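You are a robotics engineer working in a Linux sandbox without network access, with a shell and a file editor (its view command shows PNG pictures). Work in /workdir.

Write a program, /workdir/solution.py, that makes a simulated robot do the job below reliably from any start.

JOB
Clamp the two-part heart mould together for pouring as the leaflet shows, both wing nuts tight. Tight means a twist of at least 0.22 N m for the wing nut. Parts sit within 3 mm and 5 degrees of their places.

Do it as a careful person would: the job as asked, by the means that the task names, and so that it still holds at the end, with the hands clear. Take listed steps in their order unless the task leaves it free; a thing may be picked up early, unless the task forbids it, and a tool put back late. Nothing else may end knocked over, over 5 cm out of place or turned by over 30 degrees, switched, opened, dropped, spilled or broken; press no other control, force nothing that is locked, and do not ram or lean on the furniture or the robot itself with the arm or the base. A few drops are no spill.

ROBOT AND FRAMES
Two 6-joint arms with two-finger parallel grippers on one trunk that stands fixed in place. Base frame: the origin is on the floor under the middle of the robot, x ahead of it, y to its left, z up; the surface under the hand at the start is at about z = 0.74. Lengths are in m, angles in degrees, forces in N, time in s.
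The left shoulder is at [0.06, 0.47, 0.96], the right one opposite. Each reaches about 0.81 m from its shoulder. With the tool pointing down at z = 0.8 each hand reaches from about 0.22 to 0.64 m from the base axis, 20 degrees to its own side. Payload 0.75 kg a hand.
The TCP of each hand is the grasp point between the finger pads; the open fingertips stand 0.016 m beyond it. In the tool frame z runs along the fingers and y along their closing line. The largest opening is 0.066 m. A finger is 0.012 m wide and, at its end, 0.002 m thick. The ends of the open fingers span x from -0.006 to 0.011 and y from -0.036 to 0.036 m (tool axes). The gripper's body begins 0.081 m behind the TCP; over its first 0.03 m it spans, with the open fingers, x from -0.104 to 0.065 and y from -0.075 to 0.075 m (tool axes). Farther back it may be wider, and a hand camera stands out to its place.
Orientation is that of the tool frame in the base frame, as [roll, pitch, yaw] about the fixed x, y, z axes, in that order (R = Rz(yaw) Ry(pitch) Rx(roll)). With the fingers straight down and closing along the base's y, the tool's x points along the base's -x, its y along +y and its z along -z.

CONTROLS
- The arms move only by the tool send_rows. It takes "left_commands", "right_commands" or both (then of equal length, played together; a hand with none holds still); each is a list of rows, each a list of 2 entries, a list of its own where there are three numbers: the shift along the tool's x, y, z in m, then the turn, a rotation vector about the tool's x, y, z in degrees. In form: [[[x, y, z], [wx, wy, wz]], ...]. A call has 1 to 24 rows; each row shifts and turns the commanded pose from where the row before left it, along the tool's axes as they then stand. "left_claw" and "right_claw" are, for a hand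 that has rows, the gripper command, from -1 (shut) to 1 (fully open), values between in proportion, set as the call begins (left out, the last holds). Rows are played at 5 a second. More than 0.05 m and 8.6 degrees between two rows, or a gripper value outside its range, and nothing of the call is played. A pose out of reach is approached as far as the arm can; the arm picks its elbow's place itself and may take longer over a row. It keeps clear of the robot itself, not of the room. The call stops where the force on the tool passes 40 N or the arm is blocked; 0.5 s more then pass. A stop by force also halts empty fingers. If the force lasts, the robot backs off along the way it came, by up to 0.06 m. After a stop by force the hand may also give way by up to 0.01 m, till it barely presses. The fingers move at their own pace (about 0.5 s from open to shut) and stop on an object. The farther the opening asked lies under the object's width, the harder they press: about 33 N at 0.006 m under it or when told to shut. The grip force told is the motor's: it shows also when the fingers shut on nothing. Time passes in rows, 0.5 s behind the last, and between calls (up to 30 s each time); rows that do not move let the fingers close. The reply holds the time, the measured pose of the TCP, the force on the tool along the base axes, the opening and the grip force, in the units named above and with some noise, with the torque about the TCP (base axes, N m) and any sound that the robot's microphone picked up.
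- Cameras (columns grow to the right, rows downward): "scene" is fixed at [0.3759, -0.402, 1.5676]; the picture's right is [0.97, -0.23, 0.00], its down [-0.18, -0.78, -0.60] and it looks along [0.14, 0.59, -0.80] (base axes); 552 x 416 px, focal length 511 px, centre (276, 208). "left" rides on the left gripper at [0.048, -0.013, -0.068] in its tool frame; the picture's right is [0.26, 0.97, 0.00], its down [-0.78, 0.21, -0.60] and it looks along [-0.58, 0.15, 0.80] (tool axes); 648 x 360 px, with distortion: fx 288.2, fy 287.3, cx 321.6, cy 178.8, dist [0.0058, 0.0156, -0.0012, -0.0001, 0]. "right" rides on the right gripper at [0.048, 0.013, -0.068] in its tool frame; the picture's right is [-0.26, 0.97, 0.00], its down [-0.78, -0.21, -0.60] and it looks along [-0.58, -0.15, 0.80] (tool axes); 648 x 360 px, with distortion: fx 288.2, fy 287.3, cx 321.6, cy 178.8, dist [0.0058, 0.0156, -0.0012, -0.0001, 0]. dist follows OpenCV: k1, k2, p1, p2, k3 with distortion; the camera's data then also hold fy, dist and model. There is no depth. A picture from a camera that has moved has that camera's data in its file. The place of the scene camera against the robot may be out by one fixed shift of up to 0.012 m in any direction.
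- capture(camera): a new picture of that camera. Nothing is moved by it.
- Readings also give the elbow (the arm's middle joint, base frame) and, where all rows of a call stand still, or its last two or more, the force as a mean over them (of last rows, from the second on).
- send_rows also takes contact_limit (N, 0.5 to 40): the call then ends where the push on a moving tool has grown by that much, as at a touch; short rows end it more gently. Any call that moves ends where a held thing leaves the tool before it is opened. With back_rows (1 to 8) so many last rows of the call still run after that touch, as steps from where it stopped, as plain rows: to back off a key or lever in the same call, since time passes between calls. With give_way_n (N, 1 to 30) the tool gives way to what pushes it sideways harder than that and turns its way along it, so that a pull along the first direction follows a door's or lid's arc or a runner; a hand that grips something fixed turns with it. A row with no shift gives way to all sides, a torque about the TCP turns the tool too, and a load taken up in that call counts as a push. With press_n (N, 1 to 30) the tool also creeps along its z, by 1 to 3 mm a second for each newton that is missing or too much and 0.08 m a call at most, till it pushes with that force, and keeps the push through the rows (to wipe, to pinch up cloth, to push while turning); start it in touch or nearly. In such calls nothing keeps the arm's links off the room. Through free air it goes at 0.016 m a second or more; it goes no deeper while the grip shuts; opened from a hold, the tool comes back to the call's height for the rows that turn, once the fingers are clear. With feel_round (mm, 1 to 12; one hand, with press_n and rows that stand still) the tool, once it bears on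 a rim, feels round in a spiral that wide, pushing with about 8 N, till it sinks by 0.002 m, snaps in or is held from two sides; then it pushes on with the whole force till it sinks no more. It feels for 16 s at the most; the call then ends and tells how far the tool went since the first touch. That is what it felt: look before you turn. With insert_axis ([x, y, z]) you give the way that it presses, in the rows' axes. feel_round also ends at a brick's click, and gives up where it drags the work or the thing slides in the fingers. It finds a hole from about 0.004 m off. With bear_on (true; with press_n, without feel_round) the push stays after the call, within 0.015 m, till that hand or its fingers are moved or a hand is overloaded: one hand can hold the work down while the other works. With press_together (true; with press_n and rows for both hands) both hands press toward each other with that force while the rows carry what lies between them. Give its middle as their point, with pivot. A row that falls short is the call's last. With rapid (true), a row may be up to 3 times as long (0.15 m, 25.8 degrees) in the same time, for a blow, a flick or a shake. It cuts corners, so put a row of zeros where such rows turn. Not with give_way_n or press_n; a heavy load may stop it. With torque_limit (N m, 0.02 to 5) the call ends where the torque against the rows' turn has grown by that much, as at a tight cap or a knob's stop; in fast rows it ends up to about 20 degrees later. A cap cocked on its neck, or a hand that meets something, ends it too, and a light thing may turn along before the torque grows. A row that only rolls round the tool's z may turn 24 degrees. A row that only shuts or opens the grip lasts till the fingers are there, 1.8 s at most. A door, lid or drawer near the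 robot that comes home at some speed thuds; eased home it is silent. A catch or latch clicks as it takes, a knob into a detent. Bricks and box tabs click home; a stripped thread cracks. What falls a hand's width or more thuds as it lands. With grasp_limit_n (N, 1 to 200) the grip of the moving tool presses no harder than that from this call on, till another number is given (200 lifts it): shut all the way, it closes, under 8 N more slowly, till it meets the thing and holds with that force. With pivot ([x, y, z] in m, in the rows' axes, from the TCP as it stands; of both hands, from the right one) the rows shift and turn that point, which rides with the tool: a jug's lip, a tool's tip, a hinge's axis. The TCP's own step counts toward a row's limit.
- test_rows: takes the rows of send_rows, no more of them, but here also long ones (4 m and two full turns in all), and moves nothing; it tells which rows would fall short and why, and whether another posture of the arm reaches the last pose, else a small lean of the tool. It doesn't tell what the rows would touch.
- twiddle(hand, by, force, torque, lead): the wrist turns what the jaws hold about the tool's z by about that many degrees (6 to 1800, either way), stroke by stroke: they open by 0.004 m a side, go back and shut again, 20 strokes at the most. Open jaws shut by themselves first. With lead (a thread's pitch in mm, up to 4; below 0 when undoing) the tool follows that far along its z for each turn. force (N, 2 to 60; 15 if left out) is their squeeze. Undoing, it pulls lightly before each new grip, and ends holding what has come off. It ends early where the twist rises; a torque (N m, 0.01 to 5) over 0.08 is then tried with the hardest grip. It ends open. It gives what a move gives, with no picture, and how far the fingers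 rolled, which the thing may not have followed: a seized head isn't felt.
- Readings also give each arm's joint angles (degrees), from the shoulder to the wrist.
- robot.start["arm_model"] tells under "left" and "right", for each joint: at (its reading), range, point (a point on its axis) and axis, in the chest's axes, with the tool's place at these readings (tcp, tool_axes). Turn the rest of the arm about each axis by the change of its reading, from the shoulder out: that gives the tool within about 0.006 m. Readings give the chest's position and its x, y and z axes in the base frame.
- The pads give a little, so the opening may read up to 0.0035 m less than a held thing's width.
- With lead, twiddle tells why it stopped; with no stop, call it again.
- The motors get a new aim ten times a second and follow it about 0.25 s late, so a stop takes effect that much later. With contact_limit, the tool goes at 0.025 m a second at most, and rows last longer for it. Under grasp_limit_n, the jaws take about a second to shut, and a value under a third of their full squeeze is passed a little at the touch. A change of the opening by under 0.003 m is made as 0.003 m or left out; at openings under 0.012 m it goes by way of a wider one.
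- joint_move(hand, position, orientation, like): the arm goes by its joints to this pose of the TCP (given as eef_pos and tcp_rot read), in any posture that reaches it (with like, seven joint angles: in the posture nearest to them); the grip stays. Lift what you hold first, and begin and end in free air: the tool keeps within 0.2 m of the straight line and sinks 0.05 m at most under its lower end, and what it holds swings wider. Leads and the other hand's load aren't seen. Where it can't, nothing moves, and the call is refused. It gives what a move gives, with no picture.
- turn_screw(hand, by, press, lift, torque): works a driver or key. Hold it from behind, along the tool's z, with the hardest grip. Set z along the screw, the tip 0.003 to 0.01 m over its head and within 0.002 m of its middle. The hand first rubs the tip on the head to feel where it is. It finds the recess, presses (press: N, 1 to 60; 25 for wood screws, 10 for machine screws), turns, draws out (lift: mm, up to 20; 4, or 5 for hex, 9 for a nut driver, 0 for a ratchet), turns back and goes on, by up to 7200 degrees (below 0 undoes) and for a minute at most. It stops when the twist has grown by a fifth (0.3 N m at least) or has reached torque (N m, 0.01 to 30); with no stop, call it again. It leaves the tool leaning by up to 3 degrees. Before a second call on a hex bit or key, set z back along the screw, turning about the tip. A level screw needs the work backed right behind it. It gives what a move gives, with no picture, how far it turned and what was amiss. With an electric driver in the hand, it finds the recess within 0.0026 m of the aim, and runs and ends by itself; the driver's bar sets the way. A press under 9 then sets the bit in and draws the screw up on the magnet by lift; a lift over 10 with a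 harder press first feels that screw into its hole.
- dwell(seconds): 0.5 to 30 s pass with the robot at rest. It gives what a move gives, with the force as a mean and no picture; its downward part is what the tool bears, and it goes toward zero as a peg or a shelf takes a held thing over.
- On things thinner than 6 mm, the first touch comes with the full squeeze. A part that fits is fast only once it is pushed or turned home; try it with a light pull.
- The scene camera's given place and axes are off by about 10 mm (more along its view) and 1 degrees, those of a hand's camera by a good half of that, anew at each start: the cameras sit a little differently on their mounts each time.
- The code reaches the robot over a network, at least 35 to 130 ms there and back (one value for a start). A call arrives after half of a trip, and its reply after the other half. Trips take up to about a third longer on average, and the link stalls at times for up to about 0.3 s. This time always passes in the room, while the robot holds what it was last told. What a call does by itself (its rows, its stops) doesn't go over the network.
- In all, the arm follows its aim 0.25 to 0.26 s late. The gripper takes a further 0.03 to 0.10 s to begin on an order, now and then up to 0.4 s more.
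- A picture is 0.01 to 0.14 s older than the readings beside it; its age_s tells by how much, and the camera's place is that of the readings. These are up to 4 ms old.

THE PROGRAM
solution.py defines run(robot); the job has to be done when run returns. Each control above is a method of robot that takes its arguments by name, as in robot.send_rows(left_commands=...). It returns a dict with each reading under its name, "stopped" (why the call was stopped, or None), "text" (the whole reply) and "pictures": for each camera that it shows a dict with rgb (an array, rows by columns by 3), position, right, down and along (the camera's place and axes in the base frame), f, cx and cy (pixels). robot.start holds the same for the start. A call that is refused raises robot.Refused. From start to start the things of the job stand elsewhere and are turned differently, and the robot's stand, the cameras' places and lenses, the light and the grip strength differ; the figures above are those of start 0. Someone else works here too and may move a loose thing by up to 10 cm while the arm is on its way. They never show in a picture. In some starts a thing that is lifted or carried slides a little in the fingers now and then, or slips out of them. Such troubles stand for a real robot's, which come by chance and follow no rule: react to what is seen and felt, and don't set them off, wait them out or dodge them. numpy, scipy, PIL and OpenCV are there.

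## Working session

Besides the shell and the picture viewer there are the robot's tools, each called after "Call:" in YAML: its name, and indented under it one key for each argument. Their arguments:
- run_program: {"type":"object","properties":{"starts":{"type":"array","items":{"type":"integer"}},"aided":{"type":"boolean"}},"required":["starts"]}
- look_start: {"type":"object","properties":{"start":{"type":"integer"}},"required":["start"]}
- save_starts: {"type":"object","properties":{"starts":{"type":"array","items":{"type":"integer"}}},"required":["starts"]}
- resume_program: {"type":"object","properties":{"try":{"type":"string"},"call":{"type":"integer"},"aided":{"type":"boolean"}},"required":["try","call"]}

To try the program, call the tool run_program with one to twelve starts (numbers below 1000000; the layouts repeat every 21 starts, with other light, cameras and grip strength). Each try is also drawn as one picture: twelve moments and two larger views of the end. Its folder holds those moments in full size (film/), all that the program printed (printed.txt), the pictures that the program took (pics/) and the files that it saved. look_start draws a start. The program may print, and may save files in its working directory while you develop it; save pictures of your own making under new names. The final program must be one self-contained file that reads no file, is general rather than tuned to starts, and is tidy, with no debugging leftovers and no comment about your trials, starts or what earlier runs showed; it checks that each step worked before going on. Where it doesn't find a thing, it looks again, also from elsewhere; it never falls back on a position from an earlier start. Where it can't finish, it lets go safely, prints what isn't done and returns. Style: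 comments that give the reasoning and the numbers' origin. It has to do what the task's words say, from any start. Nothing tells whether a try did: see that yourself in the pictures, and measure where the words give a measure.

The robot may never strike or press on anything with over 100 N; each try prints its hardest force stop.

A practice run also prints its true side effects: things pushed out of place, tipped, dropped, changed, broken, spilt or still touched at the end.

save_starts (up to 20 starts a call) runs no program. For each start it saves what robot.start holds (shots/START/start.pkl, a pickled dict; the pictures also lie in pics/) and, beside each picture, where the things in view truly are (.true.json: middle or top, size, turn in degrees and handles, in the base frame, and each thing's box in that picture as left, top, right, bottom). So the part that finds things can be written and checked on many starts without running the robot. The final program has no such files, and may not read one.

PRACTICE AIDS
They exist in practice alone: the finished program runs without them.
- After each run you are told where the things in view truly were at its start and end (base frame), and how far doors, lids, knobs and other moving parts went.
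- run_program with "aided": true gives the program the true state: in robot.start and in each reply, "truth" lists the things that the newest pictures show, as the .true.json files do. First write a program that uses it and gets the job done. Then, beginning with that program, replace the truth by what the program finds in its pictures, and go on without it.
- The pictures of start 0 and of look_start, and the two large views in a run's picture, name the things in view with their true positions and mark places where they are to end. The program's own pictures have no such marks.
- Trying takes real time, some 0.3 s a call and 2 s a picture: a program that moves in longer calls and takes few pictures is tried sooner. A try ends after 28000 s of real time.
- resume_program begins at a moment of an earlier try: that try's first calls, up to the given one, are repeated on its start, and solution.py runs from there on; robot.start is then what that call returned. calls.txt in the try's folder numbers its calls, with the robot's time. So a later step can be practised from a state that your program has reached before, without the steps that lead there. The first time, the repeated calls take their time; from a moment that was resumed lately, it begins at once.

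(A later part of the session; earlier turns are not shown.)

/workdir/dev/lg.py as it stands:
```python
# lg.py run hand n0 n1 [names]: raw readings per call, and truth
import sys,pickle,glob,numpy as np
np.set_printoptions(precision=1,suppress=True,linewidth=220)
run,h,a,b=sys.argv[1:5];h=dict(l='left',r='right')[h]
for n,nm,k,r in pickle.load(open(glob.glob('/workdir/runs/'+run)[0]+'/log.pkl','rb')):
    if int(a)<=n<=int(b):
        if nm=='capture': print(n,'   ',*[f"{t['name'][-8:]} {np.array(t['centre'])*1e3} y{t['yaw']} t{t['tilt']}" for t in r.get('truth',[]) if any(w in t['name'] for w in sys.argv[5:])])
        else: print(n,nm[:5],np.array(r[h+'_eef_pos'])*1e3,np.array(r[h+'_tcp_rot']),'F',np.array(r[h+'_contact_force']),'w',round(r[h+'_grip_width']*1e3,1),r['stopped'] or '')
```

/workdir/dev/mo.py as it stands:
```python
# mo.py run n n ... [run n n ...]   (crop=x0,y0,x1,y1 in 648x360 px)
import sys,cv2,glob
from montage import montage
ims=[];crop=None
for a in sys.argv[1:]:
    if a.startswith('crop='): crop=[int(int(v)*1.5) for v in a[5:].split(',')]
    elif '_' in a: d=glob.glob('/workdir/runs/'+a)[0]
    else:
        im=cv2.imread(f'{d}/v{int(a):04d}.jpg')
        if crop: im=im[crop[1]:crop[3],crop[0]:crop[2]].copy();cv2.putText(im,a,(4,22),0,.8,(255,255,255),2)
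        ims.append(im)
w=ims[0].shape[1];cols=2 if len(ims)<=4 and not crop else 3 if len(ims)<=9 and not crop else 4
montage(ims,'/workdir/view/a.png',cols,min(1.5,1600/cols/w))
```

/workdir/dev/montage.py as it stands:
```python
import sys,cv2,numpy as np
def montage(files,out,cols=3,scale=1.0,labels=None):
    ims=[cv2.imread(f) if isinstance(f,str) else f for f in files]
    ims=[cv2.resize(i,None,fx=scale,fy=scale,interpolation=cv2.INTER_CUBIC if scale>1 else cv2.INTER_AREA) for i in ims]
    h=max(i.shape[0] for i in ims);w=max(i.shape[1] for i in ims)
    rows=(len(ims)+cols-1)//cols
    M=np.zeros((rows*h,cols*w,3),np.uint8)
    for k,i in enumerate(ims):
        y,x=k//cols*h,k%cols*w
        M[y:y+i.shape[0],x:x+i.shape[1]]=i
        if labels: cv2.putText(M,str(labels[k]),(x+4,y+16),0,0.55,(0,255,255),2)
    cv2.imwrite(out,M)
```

```bash
cd /workdir/dev; cat src/a_geom.py src/b_models.py; cat pn.py; cat tr.sh
```

```text
import contextlib
import copy
import itertools

import cv2
import numpy as np
from scipy.spatial import ConvexHull
from scipy.spatial.transform import Rotation

rad, deg = np.radians, np.degrees
MM = 0.001
TABLE = 0.74
HANDS = ("left", "right")


def grid(*axes):
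    return np.array(list(itertools.product(*axes)), float)


# ---------------------------------------------------------------- frames
# A pose is a 4 x 4 matrix. Most helpers also take stacks of poses.

def turn(axis, angle):
    """Turn about the x, y or z axis (0, 1, 2) by an angle in radians."""
    T = np.tile(np.eye(4), np.shape(angle) + (1, 1))
    i, j = (axis + 1) % 3, (axis + 2) % 3
    T[..., i, i] = T[..., j, j] = np.cos(angle)
    T[..., j, i] = np.sin(angle)
    T[..., i, j] = -np.sin(angle)
    return T


def shift(x=0.0, y=0.0, z=0.0):
    T = np.tile(np.eye(4), np.broadcast(x, y, z).shape + (1, 1))
    T[..., 0, 3], T[..., 1, 3], T[..., 2, 3] = x, y, z
    return T


def frame(position, R):
    T = shift(*position)
    T[:3, :3] = R
    return T


def inv(T):
    out = np.zeros_like(T)
    out[..., :3, :3] = T[..., :3, :3].swapaxes(-1, -2)
    out[..., :3, 3:] = -out[..., :3, :3] @ T[..., :3, 3:]
    out[..., 3, 3] = 1
    return out


def apply(T, points):
    return points @ T[..., :3, :3].swapaxes(-1, -2) + T[..., None, :3, 3]


def twist(v):
    """Pose from a shift and a rotation vector."""
    return frame(v[:3], cv2.Rodrigues(np.array(v[3:], float))[0])


def untwist(T):
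    return np.r_[T[:3, 3], Rotation.from_matrix(T[:3, :3]).as_rotvec()]


def raised(T, dz):
    return shift(z=dz) @ T


def on_table(x, y, yaw):
    return shift(x, y, TABLE) @ turn(2, yaw)


def pointing_down(x, y, z, yaw, pitch=0):
    return shift(x, y, z) @ turn(2, rad(yaw)) @ turn(1, np.pi - rad(pitch))


HALF_TURN = turn(2, np.pi)


# ---------------------------------------------------------------- arm kinematics
# Link lengths as robot.start["arm_model"] gives them: an upper arm of 0.3 m with the elbow 0.06 m
# to its side, a forearm of 0.3 m, and three wrist axes that meet 0.2 m behind the TCP.

UPPER, KNEE, FORE, HAND = np.hypot(0.3, 0.06), np.arctan2(0.06, 0.3), 0.3, 0.1998


def forward(q):
    """Tool pose in the shoulder's frame."""
    elbow = turn(2, q[..., 0]) @ turn(1, q[..., 1] + KNEE) @ shift(z=UPPER)
    wrist = elbow @ turn(1, q[..., 2] - KNEE) @ shift(z=FORE)
    return wrist @ turn(2, q[..., 3]) @ turn(1, q[..., 4]) @ turn(2, q[..., 5]) @ shift(z=HAND)


def inverse(T):
    """Joint angles (elbow up, wrist bent down) and the wrist's distance from the shoulder."""
    W = T[..., :3, 3] - T[..., :3, 2] * HAND
    d = np.linalg.norm(W, axis=-1)
    q0 = np.arctan2(W[..., 1], W[..., 0])
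    slope = np.arctan2(np.hypot(W[..., 0], W[..., 1]), W[..., 2])
    q1 = slope - KNEE - np.arccos(np.clip((UPPER**2 + d * d - FORE**2) / (2 * UPPER * d), -1, 1))
    q2 = slope - q1 + np.arccos(np.clip((FORE**2 + d * d - UPPER**2) / (2 * FORE * d), -1, 1))
    M = turn(1, -q1 - q2) @ turn(2, -q0) @ T
    q3 = np.arctan2(M[..., 1, 2], M[..., 0, 2])
    q5 = np.arctan2(M[..., 2, 1], -M[..., 2, 0])
    return np.stack([q0, q1, q2, q3, np.arccos(np.clip(M[..., 2, 2], -1, 1)), q5], -1), d


def friction_band(q, payload):
    """Middle and half width of the band of (command - reading) in which each joint stands still.

    The middle is the sag of the soft joints under the links' weight, the width is their friction,
    which grows with that load. Masses and gains are fitted to the joints' readings in free motion.
    """
    waist = turn(2, q[0])
    elbow = (waist @ turn(1, q[1] + KNEE))[:3, 2] * UPPER
    fore = waist @ turn(1, q[1] + q[2])
    wrist = elbow + fore[:3, 2] * FORE
    rolled = fore @ turn(2, q[3])
    along = (rolled @ turn(1, q[4]))[:3, 2]
    masses = [(0.8, elbow * 0.65), (0.32, elbow + (wrist - elbow) * 0.35),
              (0.41, elbow + (wrist - elbow) * 0.8), (0.71, wrist + along * 0.1), (payload, wrist + along * 0.22)]
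    axes = [(np.zeros(3), waist[:3, 1], 0), (elbow, waist[:3, 1], 1), (wrist, fore[:3, 2], 3), (wrist, rolled[:3, 1], 3)]
    load = np.zeros(6)
    for j, (point, axis, first) in enumerate(axes, 1):
        load[j] = sum(np.cross(c - point, [0, 0, -9.81 * m]) @ axis for m, c in masses[first:])
    middle = -load * rad([0, 0.145, 0.17, 1.6, 0.8, 0])
    half = rad([0.12, 0.25, 0.2, 0.12, 0.25, 0.12]) + np.abs(load) * rad([0, 0.075, 0.07, 0, 0, 0])
    return middle, half


# ---------------------------------------------------------------- shapes
# Sizes are in mm, measured from close pictures of the parts. A part's origin is the middle of its
# underside, x runs along its length and z up, as it sits in the finished mould.

# An edge ends the part's colour, leads into the dark, or is any contrast. Polished steel is grey only
# on the faces that mirror the room above, so the edges of a MIRROR piece are those of these faces.
OUTLINE, HOLE, SHEEN, MIRROR = range(4)


def ring(r, z, x=0.0):
    a = np.arange(24) * np.pi / 12
    r *= 1.006  # so that the polygon's sides straddle the circle
    return np.c_[x + r * np.cos(a), r * np.sin(a), np.full(24, z)]


def lathe(profile, x=0.0):
    return np.vstack([ring(r, z, x) for r, z in profile])


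def rounded(length, width, r, z):
    corners = [np.c_[sx * (length / 2 - r) + r * np.cos(a), sy * (width / 2 - r) + r * np.sin(a), np.full(4, z)]
               for k, (sx, sy) in enumerate([(1, 1), (-1, 1), (-1, -1), (1, -1)])
               for a in [(k + np.linspace(0, 1, 4)) * np.pi / 2]]
    return np.vstack(corners)


def slab(length, width, r, bottom, top):
    return np.vstack([rounded(length, width, r, bottom), rounded(length, width, r, top)])


def creases(V):
    """The edges of a convex piece, each run both ways: start, end, and the normals of the faces to its left and right."""
    hull, edges = ConvexHull(V), []
    for corners, neighbours, normal in zip(hull.simplices, hull.neighbors, hull.equations[:, :3]):
        for k, other in enumerate(hull.equations[neighbours, :3]):
            a, b, c = V[np.roll(corners, -k - 1)]
            if normal @ other < 0.9999:
                edges.append([a, b, normal, other] if np.cross(b - a, c - a) @ normal > 0 else [b, a, normal, other])
    return np.swapaxes(edges, 0, 1)


class Shape:
    """Convex pieces, each with the kind of edge its outline makes, and further lines that show."""

    def __init__(self, colour, pieces, lines=(), middle=0.0):
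        self.colour = colour
        self.pieces = [(V * MM, kind) for V, kind in pieces]
        self.lines = [(V * MM, kind, np.cos(rad(within))) for V, kind, within in lines]
        self.faces = [np.unique(ConvexHull(V).equations.round(7), axis=0) for V, _ in self.pieces]
        self.creases = {k: creases(V) for k, (V, kind) in enumerate(self.pieces) if kind == MIRROR}
        self.corners = np.vstack([part[0] for part in self.pieces + self.lines])
        self.middle = np.array([0, 0, middle * MM])
        self.radius = np.linalg.norm(self.corners - self.middle, axis=1).max()

    def squeezed(self, width):
        """The same shape, pressed together along y."""
        other, scale = copy.copy(self), [1, width / np.ptp(self.corners[:, 1]), 1]
        other.pieces, other.lines = ([(V * scale, *rest) for V, *rest in parts] for parts in (self.pieces, self.lines))
        return other


def loop(points):
    return np.vstack([points, points[:1]])


def hole(r, z, x=0.0, within=75):
    """The rim of a hole, which shows from within so many degrees of straight above."""
    return loop(ring(r, z, x))[::-1], HOLE, within


def wing(side):
    edge = [(6.7, 2.6), (11.1, 3.3), (19.2, 11.9), (18.8, 18), (16.9, 20.6), (13.9, 21.2), (10.5, 19.8), (5.9, 9.8)]
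    return np.array([(side * x, y, z) for x, z in edge for y in (-1.7, 1.7)])


STUD, STUD_TOP, PIN_HOLE = 78, 69, 31  # studs and pin holes lie this far either side of the middle
FENCE = [grid(s * np.array(xs), ys, [12, 17]) for s in (-1, 1)
         for xs, ys in [([60, 63], [-32, 32]), ([30, 60], [29, 32]), ([30, 60], [-29, -32])]]
SHAPES = {
    # The plate's sides mirror the table, so only its top face is an outline.
    "base": Shape("grey", [(V, None) for V in [slab(194, 90, 0.3, 0, 12)] + FENCE]
                  + [(lathe([(3.8, 12), (3.8, STUD_TOP - 1), (2.9, STUD_TOP)], s * STUD), SHEEN) for s in (-1, 1)],
                  [(loop(rounded(194, 90, 0.3, 12)), OUTLINE, 90)], middle=12),
    # The pin holes begin on the floor of the hearts, 6 mm under the top.
    "pink": Shape("pink", [(slab(118, 56, 3.5, 0, 20), OUTLINE)], [hole(3.14, 14, s * PIN_HOLE, 45) for s in (-1, 1)], 10),
    "blue": Shape("blue", [(slab(118, 56, 3.4, 0, 18), OUTLINE)],
                  [hole(3.64, 18, s * PIN_HOLE) for s in (-1, 1)] + [hole(6.27, 18)], 9),
    "bar": Shape("brown", [(slab(188, 44, 6.5, 0, 8), OUTLINE)], [hole(4.63, 8, s * STUD) for s in (-1, 1)] + [hole(7.08, 8)], 4),
    "block": Shape("tan", [(slab(150, 50, 4.4, 0, 20), OUTLINE)], middle=10),
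    "rest": Shape(None, [(slab(130, 60, 1, 0, 12), None)], middle=6),
    "pin": Shape("brass", [(lathe([(2, 0), (3, 1), (3, 33), (2, 34)]), OUTLINE)], [(loop(ring(2, 34)), SHEEN, 80)], 17),
    "nut": Shape("grey", [(V, MIRROR) for V in (lathe([(8.3, 0), (6.85, 9.25)]), wing(-1), wing(1))], middle=10),
    "funnel": Shape("orange", [(lathe([(6.5, 15), (24, 40), (24, 50)]), OUTLINE), (lathe([(5.5, 0), (5.5, 15)]), OUTLINE)],
                    [hole(21.8, 50), hole(3.8, 12.5, within=24)], 30),
}


def finger(points, side, opening):
    """Points of one finger, given from its pad outward, in the tool's frame (mm)."""
    return np.array(points, float) * [1, side, 1] + [0, side * opening / 2 / MM, 0]


# Measured from the hand cameras' pictures: the wedge of a finger, and the shelf it stands on.
FINGER_TIP = [(8.2, 0, 16.5), (-1.8, 0, 16.5), (8.2, 2, 16.5), (-1.8, 2, 16.5)]
FINGER_ROOT = [(-22, 5.5, -39.5), (-22, 20, -39.5), (16.3, 19.7, -24.5), (19, 4, -30), (-26, 6, -50), (20, 6, -50), (20, 28, -45)]
FINGER_SHELF = [(19, 6, -33), (19, 150, -33), (-10, 6, -45), (-10, 150, -45), (25, 6, -52), (25, 150, -52)]


def finger_edges(opening):
    """The three straight edges of each finger that stand out in the hand's own picture."""
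    front, back, outer = np.array(FINGER_TIP[:3])
    edges = [(front, back), (back, np.array(FINGER_ROOT[0])), (np.array(FINGER_ROOT[2]), outer)]
    ends = [(a + 0.12 * (b - a), a + 0.88 * (b - a)) for a, b in edges]
    return Shape("dark", [], [(finger(e, side, opening)[::side], OUTLINE, 180) for e in ends for side in (-1, 1)])
# pn.py run name n0 n1: tip on its host before / after each picture
from rp import *
import sys
run,name,a,b=sys.argv[1:5];S=sees(run);seat=SEATS[name]
for n in S:
    if not int(a)<=n<=int(b): continue
    W,h,d,t=load(S[n])
    if W.parent.get(name)!=h: continue
    f=lambda:((inv(W.where(seat.host)@seat.pose)@W.where(name))[:3,3]*1e3).round(1)
    x=f();W.see(h,d);s=W.picture.sightings
    print(n,h[0],x,'->',f(),'hand',(W.pose[name][:3,3]*1e3).round(1),(W.pose[name][:2,2]*57).round(1),'q',deg(W.q[h]).round(2),*[f'{m}:{s[m].support:.2f}/{s[m].surprise:.0f}' for m in (name,seat.host) if m in s])
#!/bin/bash
for d in /workdir/runs/$1_start*; do echo "## $(basename $d)"; grep -E "TROUBLE|END|Error|UNFIN|passed|heard" $d/out.txt | cut -c1-90 | sed 's/TROUBLE//' | tr '\n' ';' | tr -s ' '; echo; done
```

```bash
cd /workdir/dev; cat ed.py; cat rp.py; ./tr.sh 037; grep -n "" ../runs/037_start133/out.txt | awk -F: '{print}' | grep -n -E "=====|route|TROUBLE|heard|destination|width" | cut -c1-150 | tail -30
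```

```text
def sub(f,a,b,n=1):
    p='/workdir/dev/src/'+f;s=open(p).read()
    assert s.count(a)==n,(f,a,s.count(a))
    open(p,'w').write(s.replace(a,b))
# offline replay helpers
from lib import *
import pickle,glob
from montage import montage
np.set_printoptions(precision=2,suppress=True,linewidth=200)
def sees(run): return {s[0]:s for s in pickle.load(open(glob.glob(f'/workdir/runs/{run}')[0]+'/sees.pkl','rb'))}
def load(s):
    n,hand,before,data,truth=s;W=World.__new__(World);W.__dict__=pickle.loads(before);W.views=[];W.shunned=[];W.__dict__.setdefault("proof",dict.fromkeys(THINGS,0.9));W.clutter=np.zeros(MAP_SIZE,np.float32)
    data={**data,'rgb':cv2.imdecode(data['rgb'],1)};return W,hand,data,truth
def picture(W,hand,data):
    p=Picture(data,W.table_colour[hand]);p.hide_fingers(inv(W.pose[hand+' camera']),W.opening[hand]);return p
def overlay(p,items,box=None,sc=3):
    x0,y0,x1,y1=box or (0,0,648,360)
    im=cv2.resize(np.clip(p.rgb[y0:y1,x0:x1,::-1],0,255).astype(np.uint8),None,fx=sc,fy=sc,interpolation=cv2.INTER_CUBIC)
    for shape,T,col in items:
        P,N,K,V=contour(shape,T,p)
        for u in p.project(apply(T,P))[V]: cv2.circle(im,tuple(np.round(((u-[x0,y0]+.5)*sc-.5)*8).astype(int)),8,col,-1,cv2.LINE_AA,3)
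    return im
## 037_start126
 236 pin 1 does not go in; 313 pin 1 is out of reach; 333 pin 1 does not show; 339 pin 1 is not where it was; 354 pin 1 does not show; 364 pin 1 is not where it was; 402 pin 1 does not show; 413 pin 1 is out of reach; 450 pin 1 does not show; 450 END t=441.4 real=669;
## 037_start127
 160 blue does not show; 490 nut 2 slipped out; 783 END t=958.4 real=1935;
## 037_start128
 555 nut 2 does not show; 570 nut 2 is not where it was; 629 missed nut 2; 945 END t=1151.5 real=2431;
## 037_start129
 307 bar slipped out; 603 nut 2 is not where it was; 860 END t=1012.5 real=2311;
## 037_start131
 348 nut 1 slipped out; 368 nut 1 does not show; 812 END t=985.6 real=2142;
## 037_start133
 530 TEXT ['heard: thud']; 662 UNFINISHED can't find nut 2; 663 END t=736.0 real=1316;
## 037_start136
 711 END t=877.4 real=1969;
## 037_start138
 29 pink does not show; 481 missed nut 1; 494 nut 1 is not where it was; 574 nut 1 is not on its stud; 710 nut 2 is not on its stud; 923 END t=1126.7 real=2603;
## 037_start140
 211 joint_move was refused: it found no way there; nothing moved; 213 joint_move was refused: it found no way there; nothing moved; 461 nut 2 does not show; 738 END t=897.3 real=2027;
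## 037_start142
 232 pin 2 does not go in; 305 pin 2 does not go in; 605 nut 1 has shifted in the fingers; 636 nut 1 slipped out;1008 END t=1128.5 real=2449;
## 037_start144
 467 nut 2 does not show; 537 stopped (left hand): the held thing left the tool; the commanded pose is now ; 542 nut 2 has shifted in the fingers; 560 nut 2 does not show; 575 nut 2 is not where it was; 887 END t=1084.3 real=2397;
## 037_start145
 175 pin 1 does not go in; 297 blue does not show; 303 blue is not where it was; 484 blue does not go in; 742 nut 2 slipped out; 974 END t=1057.6 real=2246;
70:70:  97 route pin 1 right 0.4 False [-1. -0. 40.] 10.0
79:79: 111 width 0.0047
81:81: 116 destination [ 0.39 -0.05  0.76] True
93:93: 136 ===== set the second pin t=128.5 real=202
94:94: 136 route pin 2 right 0.7 False [-1. -0. 40.] 10.0
103:103: 151 width 0.0047
105:105: 156 destination [ 0.45 -0.04  0.76] True
128:128: 194 ===== lay the blue half on t=176.4 real=279
129:129: 194 route blue left 7.1 False [-4.  0. 24.] 25.0
139:139: 206 width 0.0538
141:141: 210 destination [0.33 0.09 0.74] False
147:147: 226 route blue right 2.1 False [-3.  0. 24.] 20.0
159:159: 242 width 0.0537
161:161: 246 destination [ 0.42 -0.04  0.77] True
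194:194: 298 ===== lay the bar on t=272.0 real=452
195:195: 298 route bar right 5.2 False [50.  0. 18.] 25.0
206:206: 313 width 0.0431
208:208: 317 destination [ 0.42 -0.04  0.79] True
229:229: 353 ===== run the first nut down t=329.0 real=585
230:230: 353 route nut 1 right 7.0 False [ 0. 11. 16.] 70.0
239:239: 367 width 0.0377
241:241: 371 destination [ 0.38 -0.27  0.74] False
247:247: 387 route nut 1 right 0.0 False [ 0. -3. 26.] 0.0
256:256: 398 width 0.0377
258:258: 402 destination [ 0.34 -0.06  0.8 ] True
311:311: 491 ===== run the second nut down t=530.1 real=1014
312:312: 491 route nut 2 right 11.6 True [-3. 11.  8.] 90.0
321:321: 505 width 0.011
323:323: 509 destination [ 0.55 -0.4   0.75] False
334:334: 530   TEXT ['heard: thud']
```

```bash
cd /workdir/dev; cat wrap.py mk.py; cat src/c_vision.py
```

```text
# ---- development wrapper
import pickle, time, traceback, base64, copy, zlib
np.set_printoptions(precision=2, suppress=True, linewidth=200)
OUT = open('out.txt', 'w'); DEV = dict(n=0, t=0, truth={}, log=[], sees=[], t0=time.time())
NAME = {'clamp base': 'base', 'pink mould half': 'pink', 'blue mould half': 'blue', 'clamp bar': 'bar', 'parts block': 'block', 'pouring funnel': 'funnel', 'wing nut': 'nut', 'core pin': 'pin'}
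CEN = dict(base=34.5, pink=10, blue=9, bar=4, block=10, funnel=25, nut=10.5, pin=17)
def note(*a):
    _note(*a)
    if a and a[0]=='TROUBLE':
        DEV['tr']=DEV.get('tr',0)+1
        if DEV['tr']>MAXTR: raise KeyboardInterrupt
    if DEV['n']>MAXN and a[0]!='END': raise KeyboardInterrupt
def _note(*a): print(f"{DEV['n']:4d}", *[[round(float(x), 2) for x in v] if isinstance(v, list) and v and isinstance(v[0], float) else v for v in a], file=OUT, flush=True)
def state(job):
    views, job.world.views = job.world.views, []; pic = job.world.__dict__.pop('picture', None)
    s = dict(job={k: (None if k == 'route' else v) for k, v in job.__dict__.items() if k not in ('arms', 'world')}, world=job.world.__dict__, n=DEV['n'],
             arms={h: {k: ({a: b for a, b in v.items() if a not in ('pictures', 'truth', 'arm_model')} if k == 'reply' else v) for k, v in a.__dict__.items() if k not in ('robot', 'world')} for h, a in job.arms.items()})
    s = pickle.dumps(s); job.world.views = views; return zlib.compress(s)
def checkpoint(job, label):
    note('=====', label, f"t={DEV['t']} real={time.time() - DEV['t0']:.0f}"); open(f"cp_{DEV['n']}.pkl", 'wb').write(state(job))
    if label == STOP_AT: raise KeyboardInterrupt
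class Rec:
    def __init__(s, robot): s.r = robot; s.start = robot.start; s.Refused = robot.Refused
    def __getattr__(s, name):
        def f(**k):
            rep = getattr(s.r, name)(**k); DEV['n'] += 1; DEV['t'] = rep.get('t', DEV['t'])
            if 'truth' in rep and name == 'capture': DEV['truth'] = rep['truth']
            ex = [l for l in rep['text'].split('\n') if not l.startswith(('t:', 'left_', 'right_', 'chest', 'left j', 'right j', 'taken', 'stopped'))]
            if ex: note('  TEXT', ex)
            DEV['log'].append((DEV['n'], name, k, {a: b for a, b in rep.items() if a not in ('pictures', 'text')}))
            return rep
        return f
def errors(W, names):
    out = {}
    for n in names:
        k = kind_of(n); C = [t for t in DEV['truth'] if NAME.get(t['name']) == k]
        if not C or not W.knows(n): continue
        T = W.where(n); c = apply(T, np.array([[0, 0, CEN[k] * MM]]))[0]; t = min(C, key=lambda t: np.linalg.norm(c - t['centre']))
        out[n] = np.r_[(c - t['centre']) * 1e3, 0 if k in ROUND else (deg(np.arctan2(T[1, 0], T[0, 0])) - t['yaw'] + 90) % 180 - 90, deg(np.arccos(min(T[2, 2], 1))) - t['tilt']]
    return out
_see = World.see
def see(W, hand, data, survey=False):
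    before = pickle.dumps({k: v for k, v in W.__dict__.items() if k not in ('views', 'bare', 'clutter', 'picture')})
    shown = _see(W, hand, data, survey); pic = W.picture; n = DEV['n']
    DEV['sees'].append((n, hand, before, {**data, 'rgb': cv2.imencode('.png', data['rgb'])[1]}, DEV['truth']))
    sc = 1.5; im = cv2.resize(np.clip(pic.rgb[..., ::-1] * (.6 + .4 * pic.clear[..., None]), 0, 255).astype(np.uint8), None, fx=sc, fy=sc, interpolation=cv2.INTER_CUBIC)
    for m, s in pic.sightings.items():
        if s.count:
            for u, w in zip(*s.marks): cv2.circle(im, tuple(np.round(((u + .5) * sc - .5) * 8).astype(int)), 7, (0, 255, 0) if w > .5 else (0, 0, 255), -1, cv2.LINE_AA, 3)
            u = s.marks[0].mean(0) * sc; cv2.putText(im, f'{m} {s.support:.2f}', (int(u[0]) - 20, int(u[1]) - 15), 0, .6, (0, 255, 255) if s.trusted() else (0, 0, 255), 2)
    cv2.putText(im, f'{n} {hand}', (4, 22), 0, .8, (255, 255, 255), 2); cv2.imwrite(f'v{n:04d}.jpg', im, [cv2.IMWRITE_JPEG_QUALITY, 88])
    E = errors(W, shown); F = (W.watched, SEATS[W.watched].host) if W.watched else ()
    note('  see', hand[0], ' '.join(f"{m}{'' if s.trusted() else '!'}{'^' if W.parent.get(m) in HANDS else ''}:{s.support:.2f}/{s.count}" + (str(E[m].round(1)) if m in E and (m in F or np.abs(E[m][:3]).max() > 12) else '') for m, s in pic.sightings.items() if s.count and (m in F or survey or not s.trusted() and s.count > 30)))
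    return shown
World.see = see
def run(robot):
    r = Rec(robot)
    try:
        if RESUME is None: job = Job(r)
        else:
            s = pickle.loads(zlib.decompress(base64.b64decode(RESUME))); job = Job.__new__(Job); job.__dict__ = s['job']; job.world = World.__new__(World); job.world.__dict__ = s['world']; job.arms = {}; DEV['n'] = s['n']
            for h in HANDS: a = job.arms[h] = Arm.__new__(Arm); a.__dict__ = s['arms'][h]; a.robot, a.world = r, job.world
        MAIN(job)
    except KeyboardInterrupt: pass
    except Exception: note(traceback.format_exc()); print(traceback.format_exc()[-300:])
    finally:
        note('END', f"t={DEV['t']} real={time.time() - DEV['t0']:.0f}"); pickle.dump(DEV['log'], open('log.pkl', 'wb')); pickle.dump(DEV['sees'], open('sees.pkl', 'wb'))
def MAIN(job):
    try: job.assemble()
    except Unfinished as e: note('UNFINISHED', e); print('UNFINISHED', e)
    job.leave()
#!/usr/bin/env python3
# mk.py [stop=label] [resume=run:call] [extra=file]
import sys,glob,base64
o=dict(a.split('=',1) for a in sys.argv[1:])
src=''.join(open(f).read() for f in sorted(glob.glob('/workdir/dev/src/*.py')))
open('/workdir/dev/lib.py','w').write(src+'\ndef note(*a): pass\ndef checkpoint(*a): pass\n')
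res=None
if 'resume' in o:
    run,call=o['resume'].split(':');res=base64.b64encode(open(glob.glob(f'/workdir/runs/{run}*')[0]+f'/cp_{call}.pkl','rb').read()).decode()
open('/workdir/solution.py','w').write(src+open('/workdir/dev/wrap.py').read()+(open(o['extra']).read() if 'extra' in o else '')+f"\nSTOP_AT={o.get('stop')!r}\nRESUME={res!r}\nMAXTR={o.get('tr',4)}\nMAXN={o.get('n',1400)}\n")


# ---------------------------------------------------------------- pictures

def soft(x, width):
    """0 well under zero, 1 well over it."""
    return np.clip(0.5 + x / (2 * width), 0, 1)


def washed_out(colour, clipped):
    """Overexposure bleaches a colour. So a clipped patch counts as the colour that lies in it or borders on it."""
    _, patches = cv2.connectedComponents(cv2.dilate((clipped > 0.1).astype(np.uint8), np.ones((7, 7))))
    share = np.bincount(patches.ravel(), (colour > 0.5).ravel()) / np.bincount(patches.ravel()).clip(1)
    return np.maximum(colour, clipped * (share[patches] > 0.008))


class Picture:
    """A hand camera's picture without its distortion, with a map of each colour in it."""

    def __init__(self, data, table_colour):
        self.f, self.centre = np.array([data["f"], data["fy"]]), np.array([data["cx"], data["cy"]])
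        K = np.array([[self.f[0], 0, self.centre[0]], [0, self.f[1], self.centre[1]], [0, 0, 1]])
        self.size = data["rgb"].shape[1::-1]
        maps = cv2.initUndistortRectifyMap(K, np.array(data["dist"], float), None, K, self.size, cv2.CV_32FC1)
        rgb = cv2.remap(data["rgb"].astype(np.float32), *maps, cv2.INTER_CUBIC, borderMode=cv2.BORDER_REPLICATE)
        self.rgb = cv2.GaussianBlur(rgb, (0, 0), 0.6)
        self.clear = np.ones(rgb.shape[:2], np.float32)  # 0 where the fingers are
        self.up, self.cache = np.array([data[axis][2] for axis in ("right", "down", "along")]), {}
        # Log ratios to green don't change with shade. The teal table is the reference that takes
        # the light's and the camera's cast out of them.
        smooth = np.maximum(cv2.GaussianBlur(rgb, (0, 0), 0.8), 0) + 4
        red, blue = np.log(smooth[..., 0] / smooth[..., 1]), np.log(smooth[..., 2] / smooth[..., 1])
        bright = smooth.max(2)
        teal = (red < -0.2) & (blue < 0.12) & (blue > -0.25) & (bright > 55)
        if table_colour is None or teal.mean() > 0.3:
            table_colour = [np.median(m[teal]) for m in (red, blue, bright)] if teal.any() else [-0.38, 0, 140]
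        self.table_colour = table_colour
        red, blue, bright = red - table_colour[0] - 0.33, blue - table_colour[1], bright / table_colour[2]
        warm = soft(red + 0.02, 0.08) * soft(-blue - 0.16, 0.06) * soft(-blue - 0.4 * red, 0.08)
        pale = soft(red, 0.08) * soft(-blue - 0.25 * red - 0.02, 0.05)  # a warm colour under gloss
        glare = np.clip(bright - 1.15, 0, 0.5)  # colours pale where a channel saturates
        clipped = soft(smooth - 252, 5)
        is_blue = washed_out(soft(-red - 0.15, 0.05) * soft(blue - 0.11 + 0.35 * glare, 0.05), clipped[..., 2] * soft(-red - 0.05, 0.05))
        # A pin's polished side mirrors what is round it, so all that marks it is a narrow band of more yellow than that.
        gilded = cv2.morphologyEx(red - blue, cv2.MORPH_TOPHAT, np.ones((29, 29)))
        self.colours = {
            "table": soft(-red - 0.17, 0.06) * soft(blue + 0.3, 0.06) * (1 - is_blue),
            "grey": (soft(red + 0.18, 0.06) * soft(0.13 - red, 0.1) * soft(0.16 - np.abs(blue + 0.03), 0.06)
                     * soft(bright - 0.4, 0.12)),
            "pink": washed_out(soft(red - 0.14 + 0.12 * glare, 0.08) * soft(blue + 0.25 * red, 0.08), clipped[..., 0] * soft(blue + 0.08, 0.05)),
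            "blue": is_blue,
            "tan": warm * soft(0.27 - red, 0.07),
            "brown": (pale + warm * soft(red - 0.18, 0.06) * soft(blue + 0.65, 0.12)) / 2,
            "brass": np.minimum(gilded, (1 + soft(red + 0.05, 0.1) * soft(-blue - 0.5, 0.15)) / 2),
            "orange": (pale + soft(red - 0.3 + 0.3 * glare, 0.12) * soft(-blue - 0.42 + 0.4 * glare, 0.15)) / 2,
            "dark": soft(0.6 - bright, 0.2) * soft(red + 0.25, 0.08)}

    def project(self, points):
        return points[..., :2] / np.maximum(points[..., 2:], 1e-3) * self.f + self.centre

    def sample(self, image, pixels):
        """The image's values at an array of pixels; zero outside the picture."""
        flat = np.clip(pixels, -99, 9999).astype(np.float32).reshape(-1, 2)
        rows = np.resize(flat, (len(flat) // 512 + 1, 512, 2))
        values = cv2.remap(image, rows, None, cv2.INTER_LINEAR)
        return values.reshape(-1, *image.shape[2:])[:len(flat)].reshape(pixels.shape[:-1] + image.shape[2:])

    def paint(self, image, points, value):
        """Fill the outline of a convex piece, given in the camera's frame."""
        pixels = np.clip(self.project(points), -5000, 5000).astype(np.float32)
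        cv2.fillConvexPoly(image, np.round(cv2.convexHull(pixels) * 8).astype(np.int32), value, shift=3)

    def hide_fingers(self, tool, opening):
        self.clear[:] = 1
        for piece, side in itertools.product((FINGER_TIP + FINGER_ROOT, FINGER_SHELF), (-1, 1)):
            self.paint(self.clear, apply(tool, finger(piece, side, opening) * MM), 0)
        self.clear, self.cache = cv2.erode(self.clear, np.ones((7, 7)), borderValue=0), {}

    def keep_only(self, colour):
        self.colours, self.cache = {colour: self.colours[colour]}, {}

    def blurred(self, colour, blur):
        if (colour, blur) not in self.cache:
            image = self.clear if colour is None else self.colours[colour] * self.clear
            self.cache[colour, blur] = cv2.GaussianBlur(image, (0, 0), 0.6 * blur)
        return self.cache[colour, blur]


def crossed(faces, points, eye, beyond=False):
    """Whether the line of sight to each point (or on past it) runs through a convex piece."""
    way = eye - points
    length = np.linalg.norm(way, axis=1, keepdims=True)
    rate = way / length @ faces[:, :3].T * (-1 if beyond else 1)
    room = -(points @ faces[:, :3].T + faces[:, 3] + 0.3 * MM)
    t = room / np.where(np.abs(rate) < 1e-9, 1e-9, rate)
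    return np.where(rate < 0, t, 0).max(1).clip(0) < np.minimum(np.where(rate > 0, t, 1).min(1), length[:, 0])


def bright_edges(a, b, left, right, eye, up):
    """The edges round those faces of a polished piece that mirror the room rather than the table."""
    view = eye - (a + b) / 2
    view /= np.linalg.norm(view, axis=1, keepdims=True)
    facing = [(normal * view).sum(1) for normal in (left, right)]
    rising = [2 * f * (normal @ up) - view @ up for f, normal in zip(facing, (left, right))]  # the mirrored line of sight
    dull = (facing[1] <= 0) | (rising[1] < 0) & ((left * right).sum(1) < 0.8)
    use = (facing[0] > 0) & (rising[0] > 0) & dull
    return (a[use], b[use]) if use.any() else (a[:1], b[:1])


def contour(shape, pose, picture, others=(), count=220):
    """Points on the edges that a shape shows at a pose in the camera's frame.

    Gives the points (shape's frame), their outward normals in the picture, the kinds of edge and
    which of them are in view. `others` are the (shape, pose) that may stand in front.
    """
    eye = inv(pose)[:3, 3]
    paths = [(V[:-1], V[1:], kind, -1) for V, kind, steep in shape.lines if eye[2] - V[0, 2] >= steep * np.linalg.norm(eye - V.mean(0))]
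    for k, (V, kind) in enumerate(shape.pieces):
        if kind == MIRROR:
            paths.append((*bright_edges(*shape.creases[k], eye, picture.up @ pose[:3, :3]), kind, k))
        elif kind is not None:
            hull = cv2.convexHull(picture.project(apply(pose, V)).astype(np.float32), returnPoints=False).ravel()
            paths.append((V[hull], V[np.roll(hull, 1)], kind, k))
    a, b = (np.vstack([path[end] for path in paths]) for end in (0, 1))
    kinds, owners = (np.repeat([path[column] for path in paths], [len(path[0]) for path in paths]) for column in (2, 3))
    length = np.linalg.norm(b - a, axis=1) + 1e-9
    total = np.cumsum(length)
    step = max(total[-1] / count, 2 * pose[2, 3] / picture.f[0])  # no closer than two pixels
    at = np.arange(step / 2, total[-1], step)
    i = np.searchsorted(total, at)
    tangents = (b - a)[i] / length[i, None]
    points, kinds, owners = b[i] - (total[i] - at)[:, None] * tangents, kinds[i], owners[i]
    own = np.ones(len(points), bool)
    for k, faces in enumerate(shape.faces):
        inner = crossed(faces, points, eye) | (crossed(faces, points, eye, beyond=True) & (kinds != SHEEN))
        own &= ~inner | (owners == k) | (kinds == HOLE)
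    points, tangents, kinds = points[own], tangents[own], kinds[own]
    seen = apply(pose, points)
    pixels = picture.project(seen)
    along = picture.project(apply(pose, points + 1e-4 * tangents)) - pixels
    along /= np.linalg.norm(along, axis=1, keepdims=True) + 1e-12
    visible = (picture.sample(picture.clear, pixels) > 0.99) & (seen[:, 2] > 0.02)
    for other, T in others:
        for faces in other.faces if visible.any() else ():
            visible[visible] = ~crossed(faces, apply(inv(T), seen[visible]), inv(T)[:3, 3])
    return points, np.c_[-along[:, 1], along[:, 0]], kinds, visible


def find_edges(picture, colour, pixels, normals, kinds, reach):
    """Offset along each normal of the best edge of its kind within reach, and whether there is one.

    The colour maps choose the edge; the plain gradient places it, as blur doesn't bias that.
    """
    t = np.arange(-round(2 * reach) - 6, round(2 * reach) + 7) / 2
    line = pixels[:, None] + t[:, None] * normals[:, None]
    side = np.c_[-normals[:, 1], normals[:, 0]][:, None]
    rgb = sum(picture.sample(picture.rgb, line + k * side) for k in (-1, 0, 1)) / 3
    own = picture.sample(picture.colours[colour], line)
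    gradient = np.linalg.norm(rgb[:, 6:-4] - rgb[:, 4:-6], axis=2)
    inner, outer = own[:, 2:-10], own[:, 10:-2]
    darker = (rgb[:, 3:-9] - rgb[:, 9:-3]).sum(2) / (rgb[:, 3:-9].sum(2) + 30)
    ends, dims = inner - outer, inner * np.minimum(4 * darker, 1)
    fits = np.choose(kinds[:, None], [ends, dims, 1.0, np.maximum(ends, dims - 0.3)])
    strength = gradient[:, 1:-1]
    peak = (strength >= gradient[:, :-2]) & (strength > gradient[:, 2:]) & (strength > 7) & (fits > 0.2)
    score = np.where(peak, fits * np.sqrt(strength) * np.exp(-0.7 * (t[6:-6] / reach) ** 2), 0)
    rows, best = np.arange(len(pixels)), score.argmax(1)
    before, at, after = (gradient[rows, best + k] for k in range(3))
    between = 0.25 * (before - after) / np.minimum(before - 2 * at + after, -1e-6)
    found = score[rows, best] > 0
    return np.where(found, t[6:-6][best] + between, 0), found


def nudged(pose, v):
    """The pose shifted and turned about its own origin, in the axes of its parent."""
    R = Rotation.from_rotvec(v[..., 3:]).as_matrix()
    out = np.tile(pose, v.shape[:-1] + (1, 1))
    out[..., :3, :3], out[..., :3, 3] = R @ pose[:3, :3], pose[:3, 3] + v[..., :3]
    return out


def difference(pose, start):
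    return np.r_[pose[:3, 3] - start[:3, 3], Rotation.from_matrix(pose[:3, :3] @ start[:3, :3].T).as_rotvec()]


class Sighting:
    """A shape's pose in a picture, fitted to its edges under a prior (expected, spread)."""

    def __init__(self, picture, shape, expected, spread, others=(), start=None, reaches=(3, 2)):
        self.pose = expected if start is None else start
        self.count = self.hits = self.support = self.in_view = self.surprise = 0
        for reach in reaches:
            points, normals, kinds, visible = contour(shape, self.pose, picture, others)
            if visible.sum() < 8:
                self.count = self.hits = self.support = 0
                return
            points, normals, kinds = points[visible], normals[visible], kinds[visible]
            pixels = picture.project(apply(self.pose, points))
            offset, found = find_edges(picture, shape.colour, pixels, normals, kinds, reach)
            edges = pixels + offset[:, None] * normals
            scale, swell = max(0.3 * reach, 0.5), 0.0
            for _ in range(4):
                seen = apply(self.pose, points)
                error = ((edges - picture.project(seen)) * normals).sum(1)
                slope = normals * picture.f / seen[:, 2:]
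                slope = np.c_[slope, -(slope * seen[:, :2]).sum(1) / seen[:, 2]]
                J = np.c_[slope, np.cross(seen - self.pose[:3, 3], slope)]
                # Neighbouring edge points err together, so each counts as if it were good to a pixel.
                weight = found / (1 + ((error - swell) / scale) ** 2) / max(1, scale**2)
                # Glare or shadow swells all edges alike, by some 0.25 px. That must not pass for depth.
                total, mean = weight.sum() + 0.25**-2, weight @ J
                self.information = J.T @ (J * weight[:, None]) - np.outer(mean, mean) / total
                self.pull = J.T @ (weight * error) - mean * (weight @ error) / total
                off = difference(self.pose, expected)
                goal = spread @ np.linalg.solve(np.eye(6) + self.information @ spread, self.pull + self.information @ off)
                self.pose, self.pull = nudged(expected, goal), self.pull - self.information @ (goal - off)
                error = error - J @ (goal - off)
                swell = weight @ error / total
        match = found * np.exp(-0.5 * ((error - swell) / 0.8) ** 2)
        self.count, self.hits, self.in_view = len(match), match.sum(), visible.mean()
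        self.support = self.hits / self.count
        self.surprise = goal @ self.pull
        self.marks = pixels, match  #D

    def trusted(self):
        return self.support > 0.45 and self.hits > 14 and self.surprise < 30

    def score(self):
        return self.support * self.in_view**0.5


def outline_scores(picture, shape, poses, blur, others=(), against=None):
    """For poses near the first: the share of its outline that has the right colours on both sides."""
    points, normals, kinds, visible = contour(shape, poses[0], picture, others, count=70)
    use = np.isin(kinds, (OUTLINE, MIRROR)) & (visible if against is None else True)
    if use.sum() < 4:
        return np.zeros(len(poses))
    pixels, across = picture.project(apply(poses, points[use])), normals[use] * 1.3 * blur
    own = picture.blurred(shape.colour, blur)
    outside = picture.sample(picture.blurred(against, blur), pixels + across)
    if against is None:
        outside -= picture.sample(own, pixels + across)
    return (picture.sample(own, pixels - across) * outside).mean(1)
```

```bash
cd /workdir/dev; sed -n 311,345p ../runs/037_start133/out.txt | cut -c1-260; OMP_NUM_THREADS=1 python3 mo.py 037_start133 496 499 509 513 532 535
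```

```text
 491 ===== run the second nut down t=530.1 real=1014
 491 route nut 2 right 11.6 True [-3. 11.  8.] 90.0
 492 travel 1 0.012
 495   see r nut 2:0.94/98[-0.5  0.2  0.3  0.2  0. ]
 495 travel 1 0.012
 498   see r nut 2:0.92/116[-0.5  0.2  0.3  0.1  0. ]
 499   advance [(1.5, 0.8, 0.3)]
 501   align [1.7, 2.5, 0.3]
 504   advance [(-1.3, -1.8, 10.8), (-0.8, -0.2, 5.0), (-0.4, 0.2, 0.1)]
 504   align [0.4]
 505 width 0.011
 509   see r nut 2^:0.77/61[-1.4  0.9  0.3  3.1  0.4]
 509 destination [ 0.55 -0.4   0.75] False
 509 travel 1 0.012
 512   see r nut 2^:0.86/61[-0.7  1.   0.3  1.7  1. ]
 514   advance [(0.9, -0.1, 11.1), (0.9, -0.2, 0.0)]
 516   advance [(0.4, -0.0, 3.3), (0.9, 0.6, -0.3)]
 522   see r nut 2!:0.00/106
 522 travel 1 0.012
 525   see r block:0.99/198 funnel:0.65/161
 525 travel 1 0.012
 528   see r base:0.69/41[ 0.6  0.5 -0.1  0.1  0.2] pink!:0.16/28 blue:0.53/94 bar:0.91/192 block:0.98/28 funnel:0.69/130 nut 1:0.83/29
 528 travel 1 0.012
 530   TEXT ['heard: thud']
 531   see r base:0.85/44[ 0.6  0.5 -0.1  0.1  0.2] pink!:0.66/9 bar:0.83/50 block:0.99/174 funnel:0.95/25
 531 travel 1 0.012
 534   see r base:0.96/50[ 0.7  0.5 -0.1  0.1  0.2] pink:0.81/35 blue:0.89/95 bar:0.92/108 block:0.96/142 funnel:0.95/32 nut 1:0.88/33
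 534 travel 1 0.012
 535 travel 1 0.012
 538   see l base:0.70/55[ 0.7  0.5 -0.1  0.1  0.2] pink!:0.14/25 blue:0.87/56 bar:0.87/135 nut 1:0.65/26
 538 travel 1 0.012
 541   see l base:0.81/39[ 0.7  0.4 -0.1  0.1  0.2] bar:0.86/50 block:0.97/64 funnel!:0.00/11
 541 travel 1 0.012
 544   see l pink!:0.38/31 blue:0.99/41 bar:0.98/47
 544 travel 1 0.012[ WARN:0@0.007] global loadsave.cpp:275 findDecoder imread_('/workdir/runs/037_start133/v0496.jpg'): can't open/read file: check file path/integrity
[ WARN:0@0.007] global loadsave.cpp:275 findDecoder imread_('/workdir/runs/037_start133/v0499.jpg'): can't open/read file: check file path/integrity
[ WARN:0@0.009] global loadsave.cpp:275 findDecoder imread_('/workdir/runs/037_start133/v0513.jpg'): can't open/read file: check file path/integrity
[ WARN:0@0.009] global loadsave.cpp:275 findDecoder imread_('/workdir/runs/037_start133/v0532.jpg'): can't open/read file: check file path/integrity
[ WARN:0@0.009] global loadsave.cpp:275 findDecoder imread_('/workdir/runs/037_start133/v0535.jpg'): can't open/read file: check file path/integrity
Traceback (most recent call last):
  File "/workdir/dev/mo.py", line 12, in <module>
    w=ims[0].shape[1];cols=2 if len(ims)<=4 and not crop else 3 if len(ims)<=9 and not crop else 4
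      ^^^^^^^^^^^^
AttributeError: 'NoneType' object has no attribute 'shape'
```

```bash
cd /workdir/dev; OMP_NUM_THREADS=1 python3 mo.py 037_start133 498 512 522 525 528 531; python3 lg.py 037_start133 r 512 531 "wing nut" | cut -c1-220
```

```text
512     wing nut [ 557. -407.  783.] y18.0 t89 wing nut [341. -56. 809.] y165.0 t0
513 joint [ 554.2 -397.8  779.2] [-174.2   11.8 -147.8] F [-6.4 -0.1  3.2] w 10.9 
514 joint [ 554.2 -397.8  768.1] [-174.3   11.8 -147.8] F [0.9 0.5 2.4] w 10.8 
515 joint [ 553.7 -397.6  763.4] [-174.3   11.8 -147.8] F [ 1.2 -0.2  2.5] w 10.8 
516 joint [ 554.2 -397.   759.8] [-174.5   11.8 -147.8] F [-7.7 -1.3  2. ] w 10.8 
517 send_ [ 555.6 -397.1  759.9] [-174.3   12.1 -147.7] F [-6.6 -0.7  1. ] w 66.0 
518 joint [ 554.1 -397.9  761.7] [-174.3   11.7 -147.8] F [ 8.6  2.4 -6.7] w 66.0 
519 joint [ 550.2 -398.2  783.6] [-174.2   11.9 -147.7] F [ 8.9  1.3 -5.9] w 66.0 
520 joint [ 542.2 -400.2  817. ] [-174.3   12.1 -147.6] F [ 9.7  1.4 -3.9] w 66.0 
521 dwell [ 541.7 -400.4  816.7] [-174.4   12.  -147.7] F [ 8.9  1.7 -5.3] w 66.0 
522     wing nut [ 557. -433.  808.] y18.0 t89 wing nut [341. -56. 809.] y165.0 t0
523 joint [ 543.6 -443.2  917.5] [160.6 -49.4 116.4] F [-9.8  3.6  0.7] w 66.0 
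524 dwell [ 544.  -443.   917.7] [160.6 -49.6 116.4] F [-8.9  3.7  0.1] w 66.0 
525     wing nut [ 515. -441.  912.] y-80.0 t94 wing nut [341. -56. 809.] y165.0 t0
526 joint [ 264.5 -272.1  998.9] [-178.   -11.3 -117.4] F [6.5 5.5 1.3] w 66.0 
527 dwell [ 264.5 -272.4  998.8] [-177.9  -11.3 -117.4] F [5.  5.8 1. ] w 66.0 
528     wing nut [ 287. -290.  989.] y49.0 t89 wing nut [341. -56. 809.] y165.0 t0
529 joint [ 461.9 -261.2  999.7] [-178.2  -11.9 -118.1] F [-9.9 -6.1 -3.2] w 66.0 
530 dwell [ 462.  -261.2  999.9] [-178.2  -11.9 -118.1] F [-9.  -5.6 -3.2] w 66.0 
531     wing nut [ 589. -528.  750.] y123.0 t0 wing nut [341. -56. 809.] y165.0 t0
```

View /workdir/dev/view/a.png

```text
The path /workdir/dev/view/a.png does not exist. Please provide a valid path.
```

```bash
cd /workdir/dev; cat mo.py; ls -la /workdir/view | head
```

```text
# mo.py run n n ... [run n n ...]   (crop=x0,y0,x1,y1 in 648x360 px)
import sys,cv2,glob
from montage import montage
ims=[];crop=None
for a in sys.argv[1:]:
    if a.startswith('crop='): crop=[int(int(v)*1.5) for v in a[5:].split(',')]
    elif '_' in a: d=glob.glob('/workdir/runs/'+a)[0]
    else:
        im=cv2.imread(f'{d}/v{int(a):04d}.jpg')
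        if crop: im=im[crop[1]:crop[3],crop[0]:crop[2]].copy();cv2.putText(im,a,(4,22),0,.8,(255,255,255),2)
        ims.append(im)
w=ims[0].shape[1];cols=2 if len(ims)<=4 and not crop else 3 if len(ims)<=9 and not crop else 4
montage(ims,'/workdir/view/a.png',cols,min(1.5,1600/cols/w))
total 10564
drwxr-xr-x 2 agent agent    4096 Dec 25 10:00 .
drwxr-xr-x 8 agent agent    4096 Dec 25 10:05 ..
-rw-r--r-- 1 agent agent  964838 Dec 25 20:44 a.png
-rw-r--r-- 1 agent agent   95400 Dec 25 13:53 b.png
-rw-r--r-- 1 agent agent 3403432 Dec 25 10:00 m1.png
-rw-r--r-- 1 agent agent 3821038 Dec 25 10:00 m2.png
-rw-r--r-- 1 agent agent 2518779 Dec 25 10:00 m3.png
```

View /workdir/view/a.png

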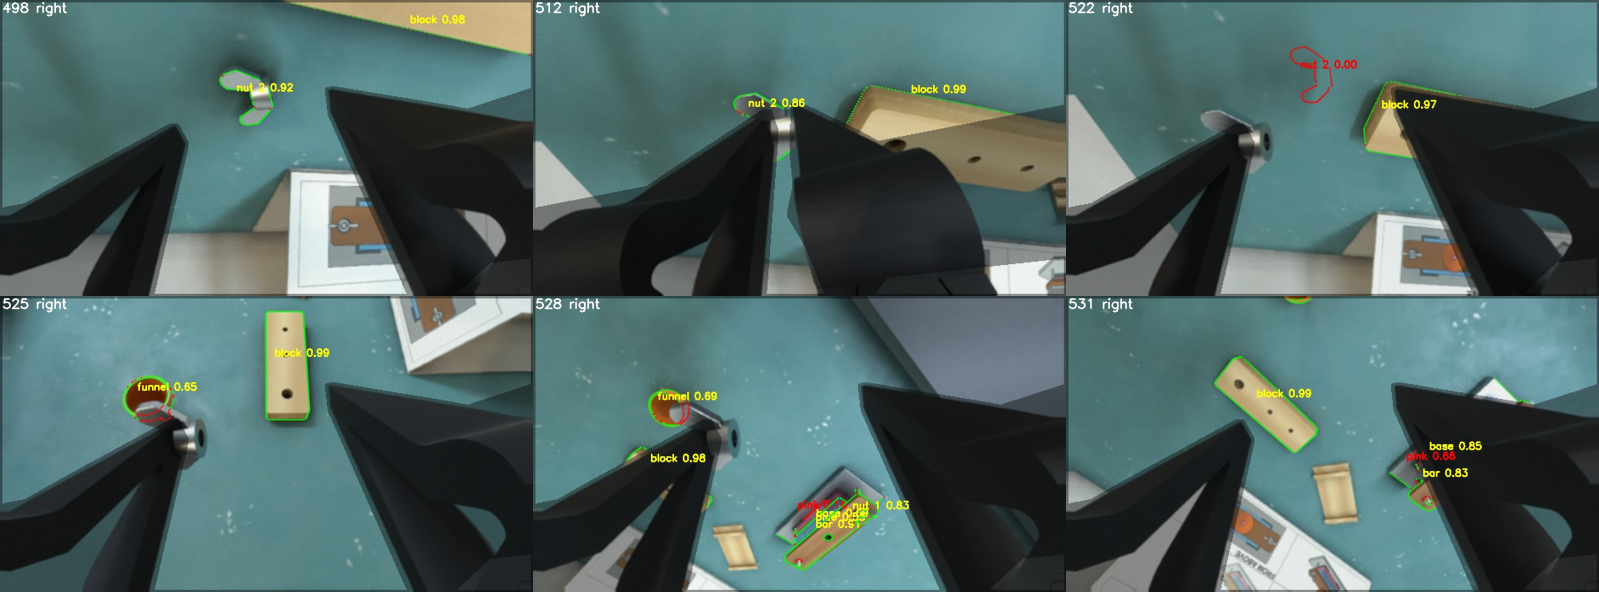

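```bash
cd /workdir/runs; for d in 03[4-7]_start*; do awk -v d=$d '/route nut.*True/{r=$0; f=1} f&&/width/{w=$0} f&&/destination/{g=1} f&&g&&/see/{c++; if(c==2){print d, r, "|", w, "|", substr($0,1,60); f=0;g=0;c=0}} f&&/TROUBLE/{print d, r, "|", $0; f=0;g=0;c=0}' $d/out.txt; done | tr -s ' ' | cut -c1-200
```

```text
035_start7 458 route nut 2 right 11.6 True [-3. 11. 8.] 90.0 | 474 width 0.0119 | 494 see r base:0.86/46[ 0.2 0. -0.3 0.1 0.1] nut 2!:0
036_start105 500 route nut 2 right 11.4 True [11. 8. 6.] 96.0 | 520 width 0.013 | 538 see r nut 2!:0.14/112
036_start110 317 route nut 1 right 11.3 True [-3. 8. 2.] 124.0 | 334 width 0.0372 | 356 see r nut 1:0.93/103[ 2.1 -5.5 0.3 -0.4 0.1]
037_start128 520 route nut 2 right 9.1 True [-3. 10. 8.] 90.0 | 532 width 0.0115 | 550 see r base:0.79/22[-1.6 -1.6 -0.2 -0.2 0.1] pink!:0.
037_start131 284 route nut 1 right 11.3 True [-3. 8. 2.] 124.0 | 302 width 0.0374 | 324 see r nut 1:0.85/108[ 0.4 -4.9 0.3 -1.4 0.2]
037_start133 491 route nut 2 right 11.6 True [-3. 11. 8.] 90.0 | 505 width 0.011 | 522 see r nut 2!:0.00/106
037_start142 583 route nut 1 right 11.2 True [-2. 9. 4.] 114.0 | 605 TROUBLE nut 1 has shifted in the fingers
```

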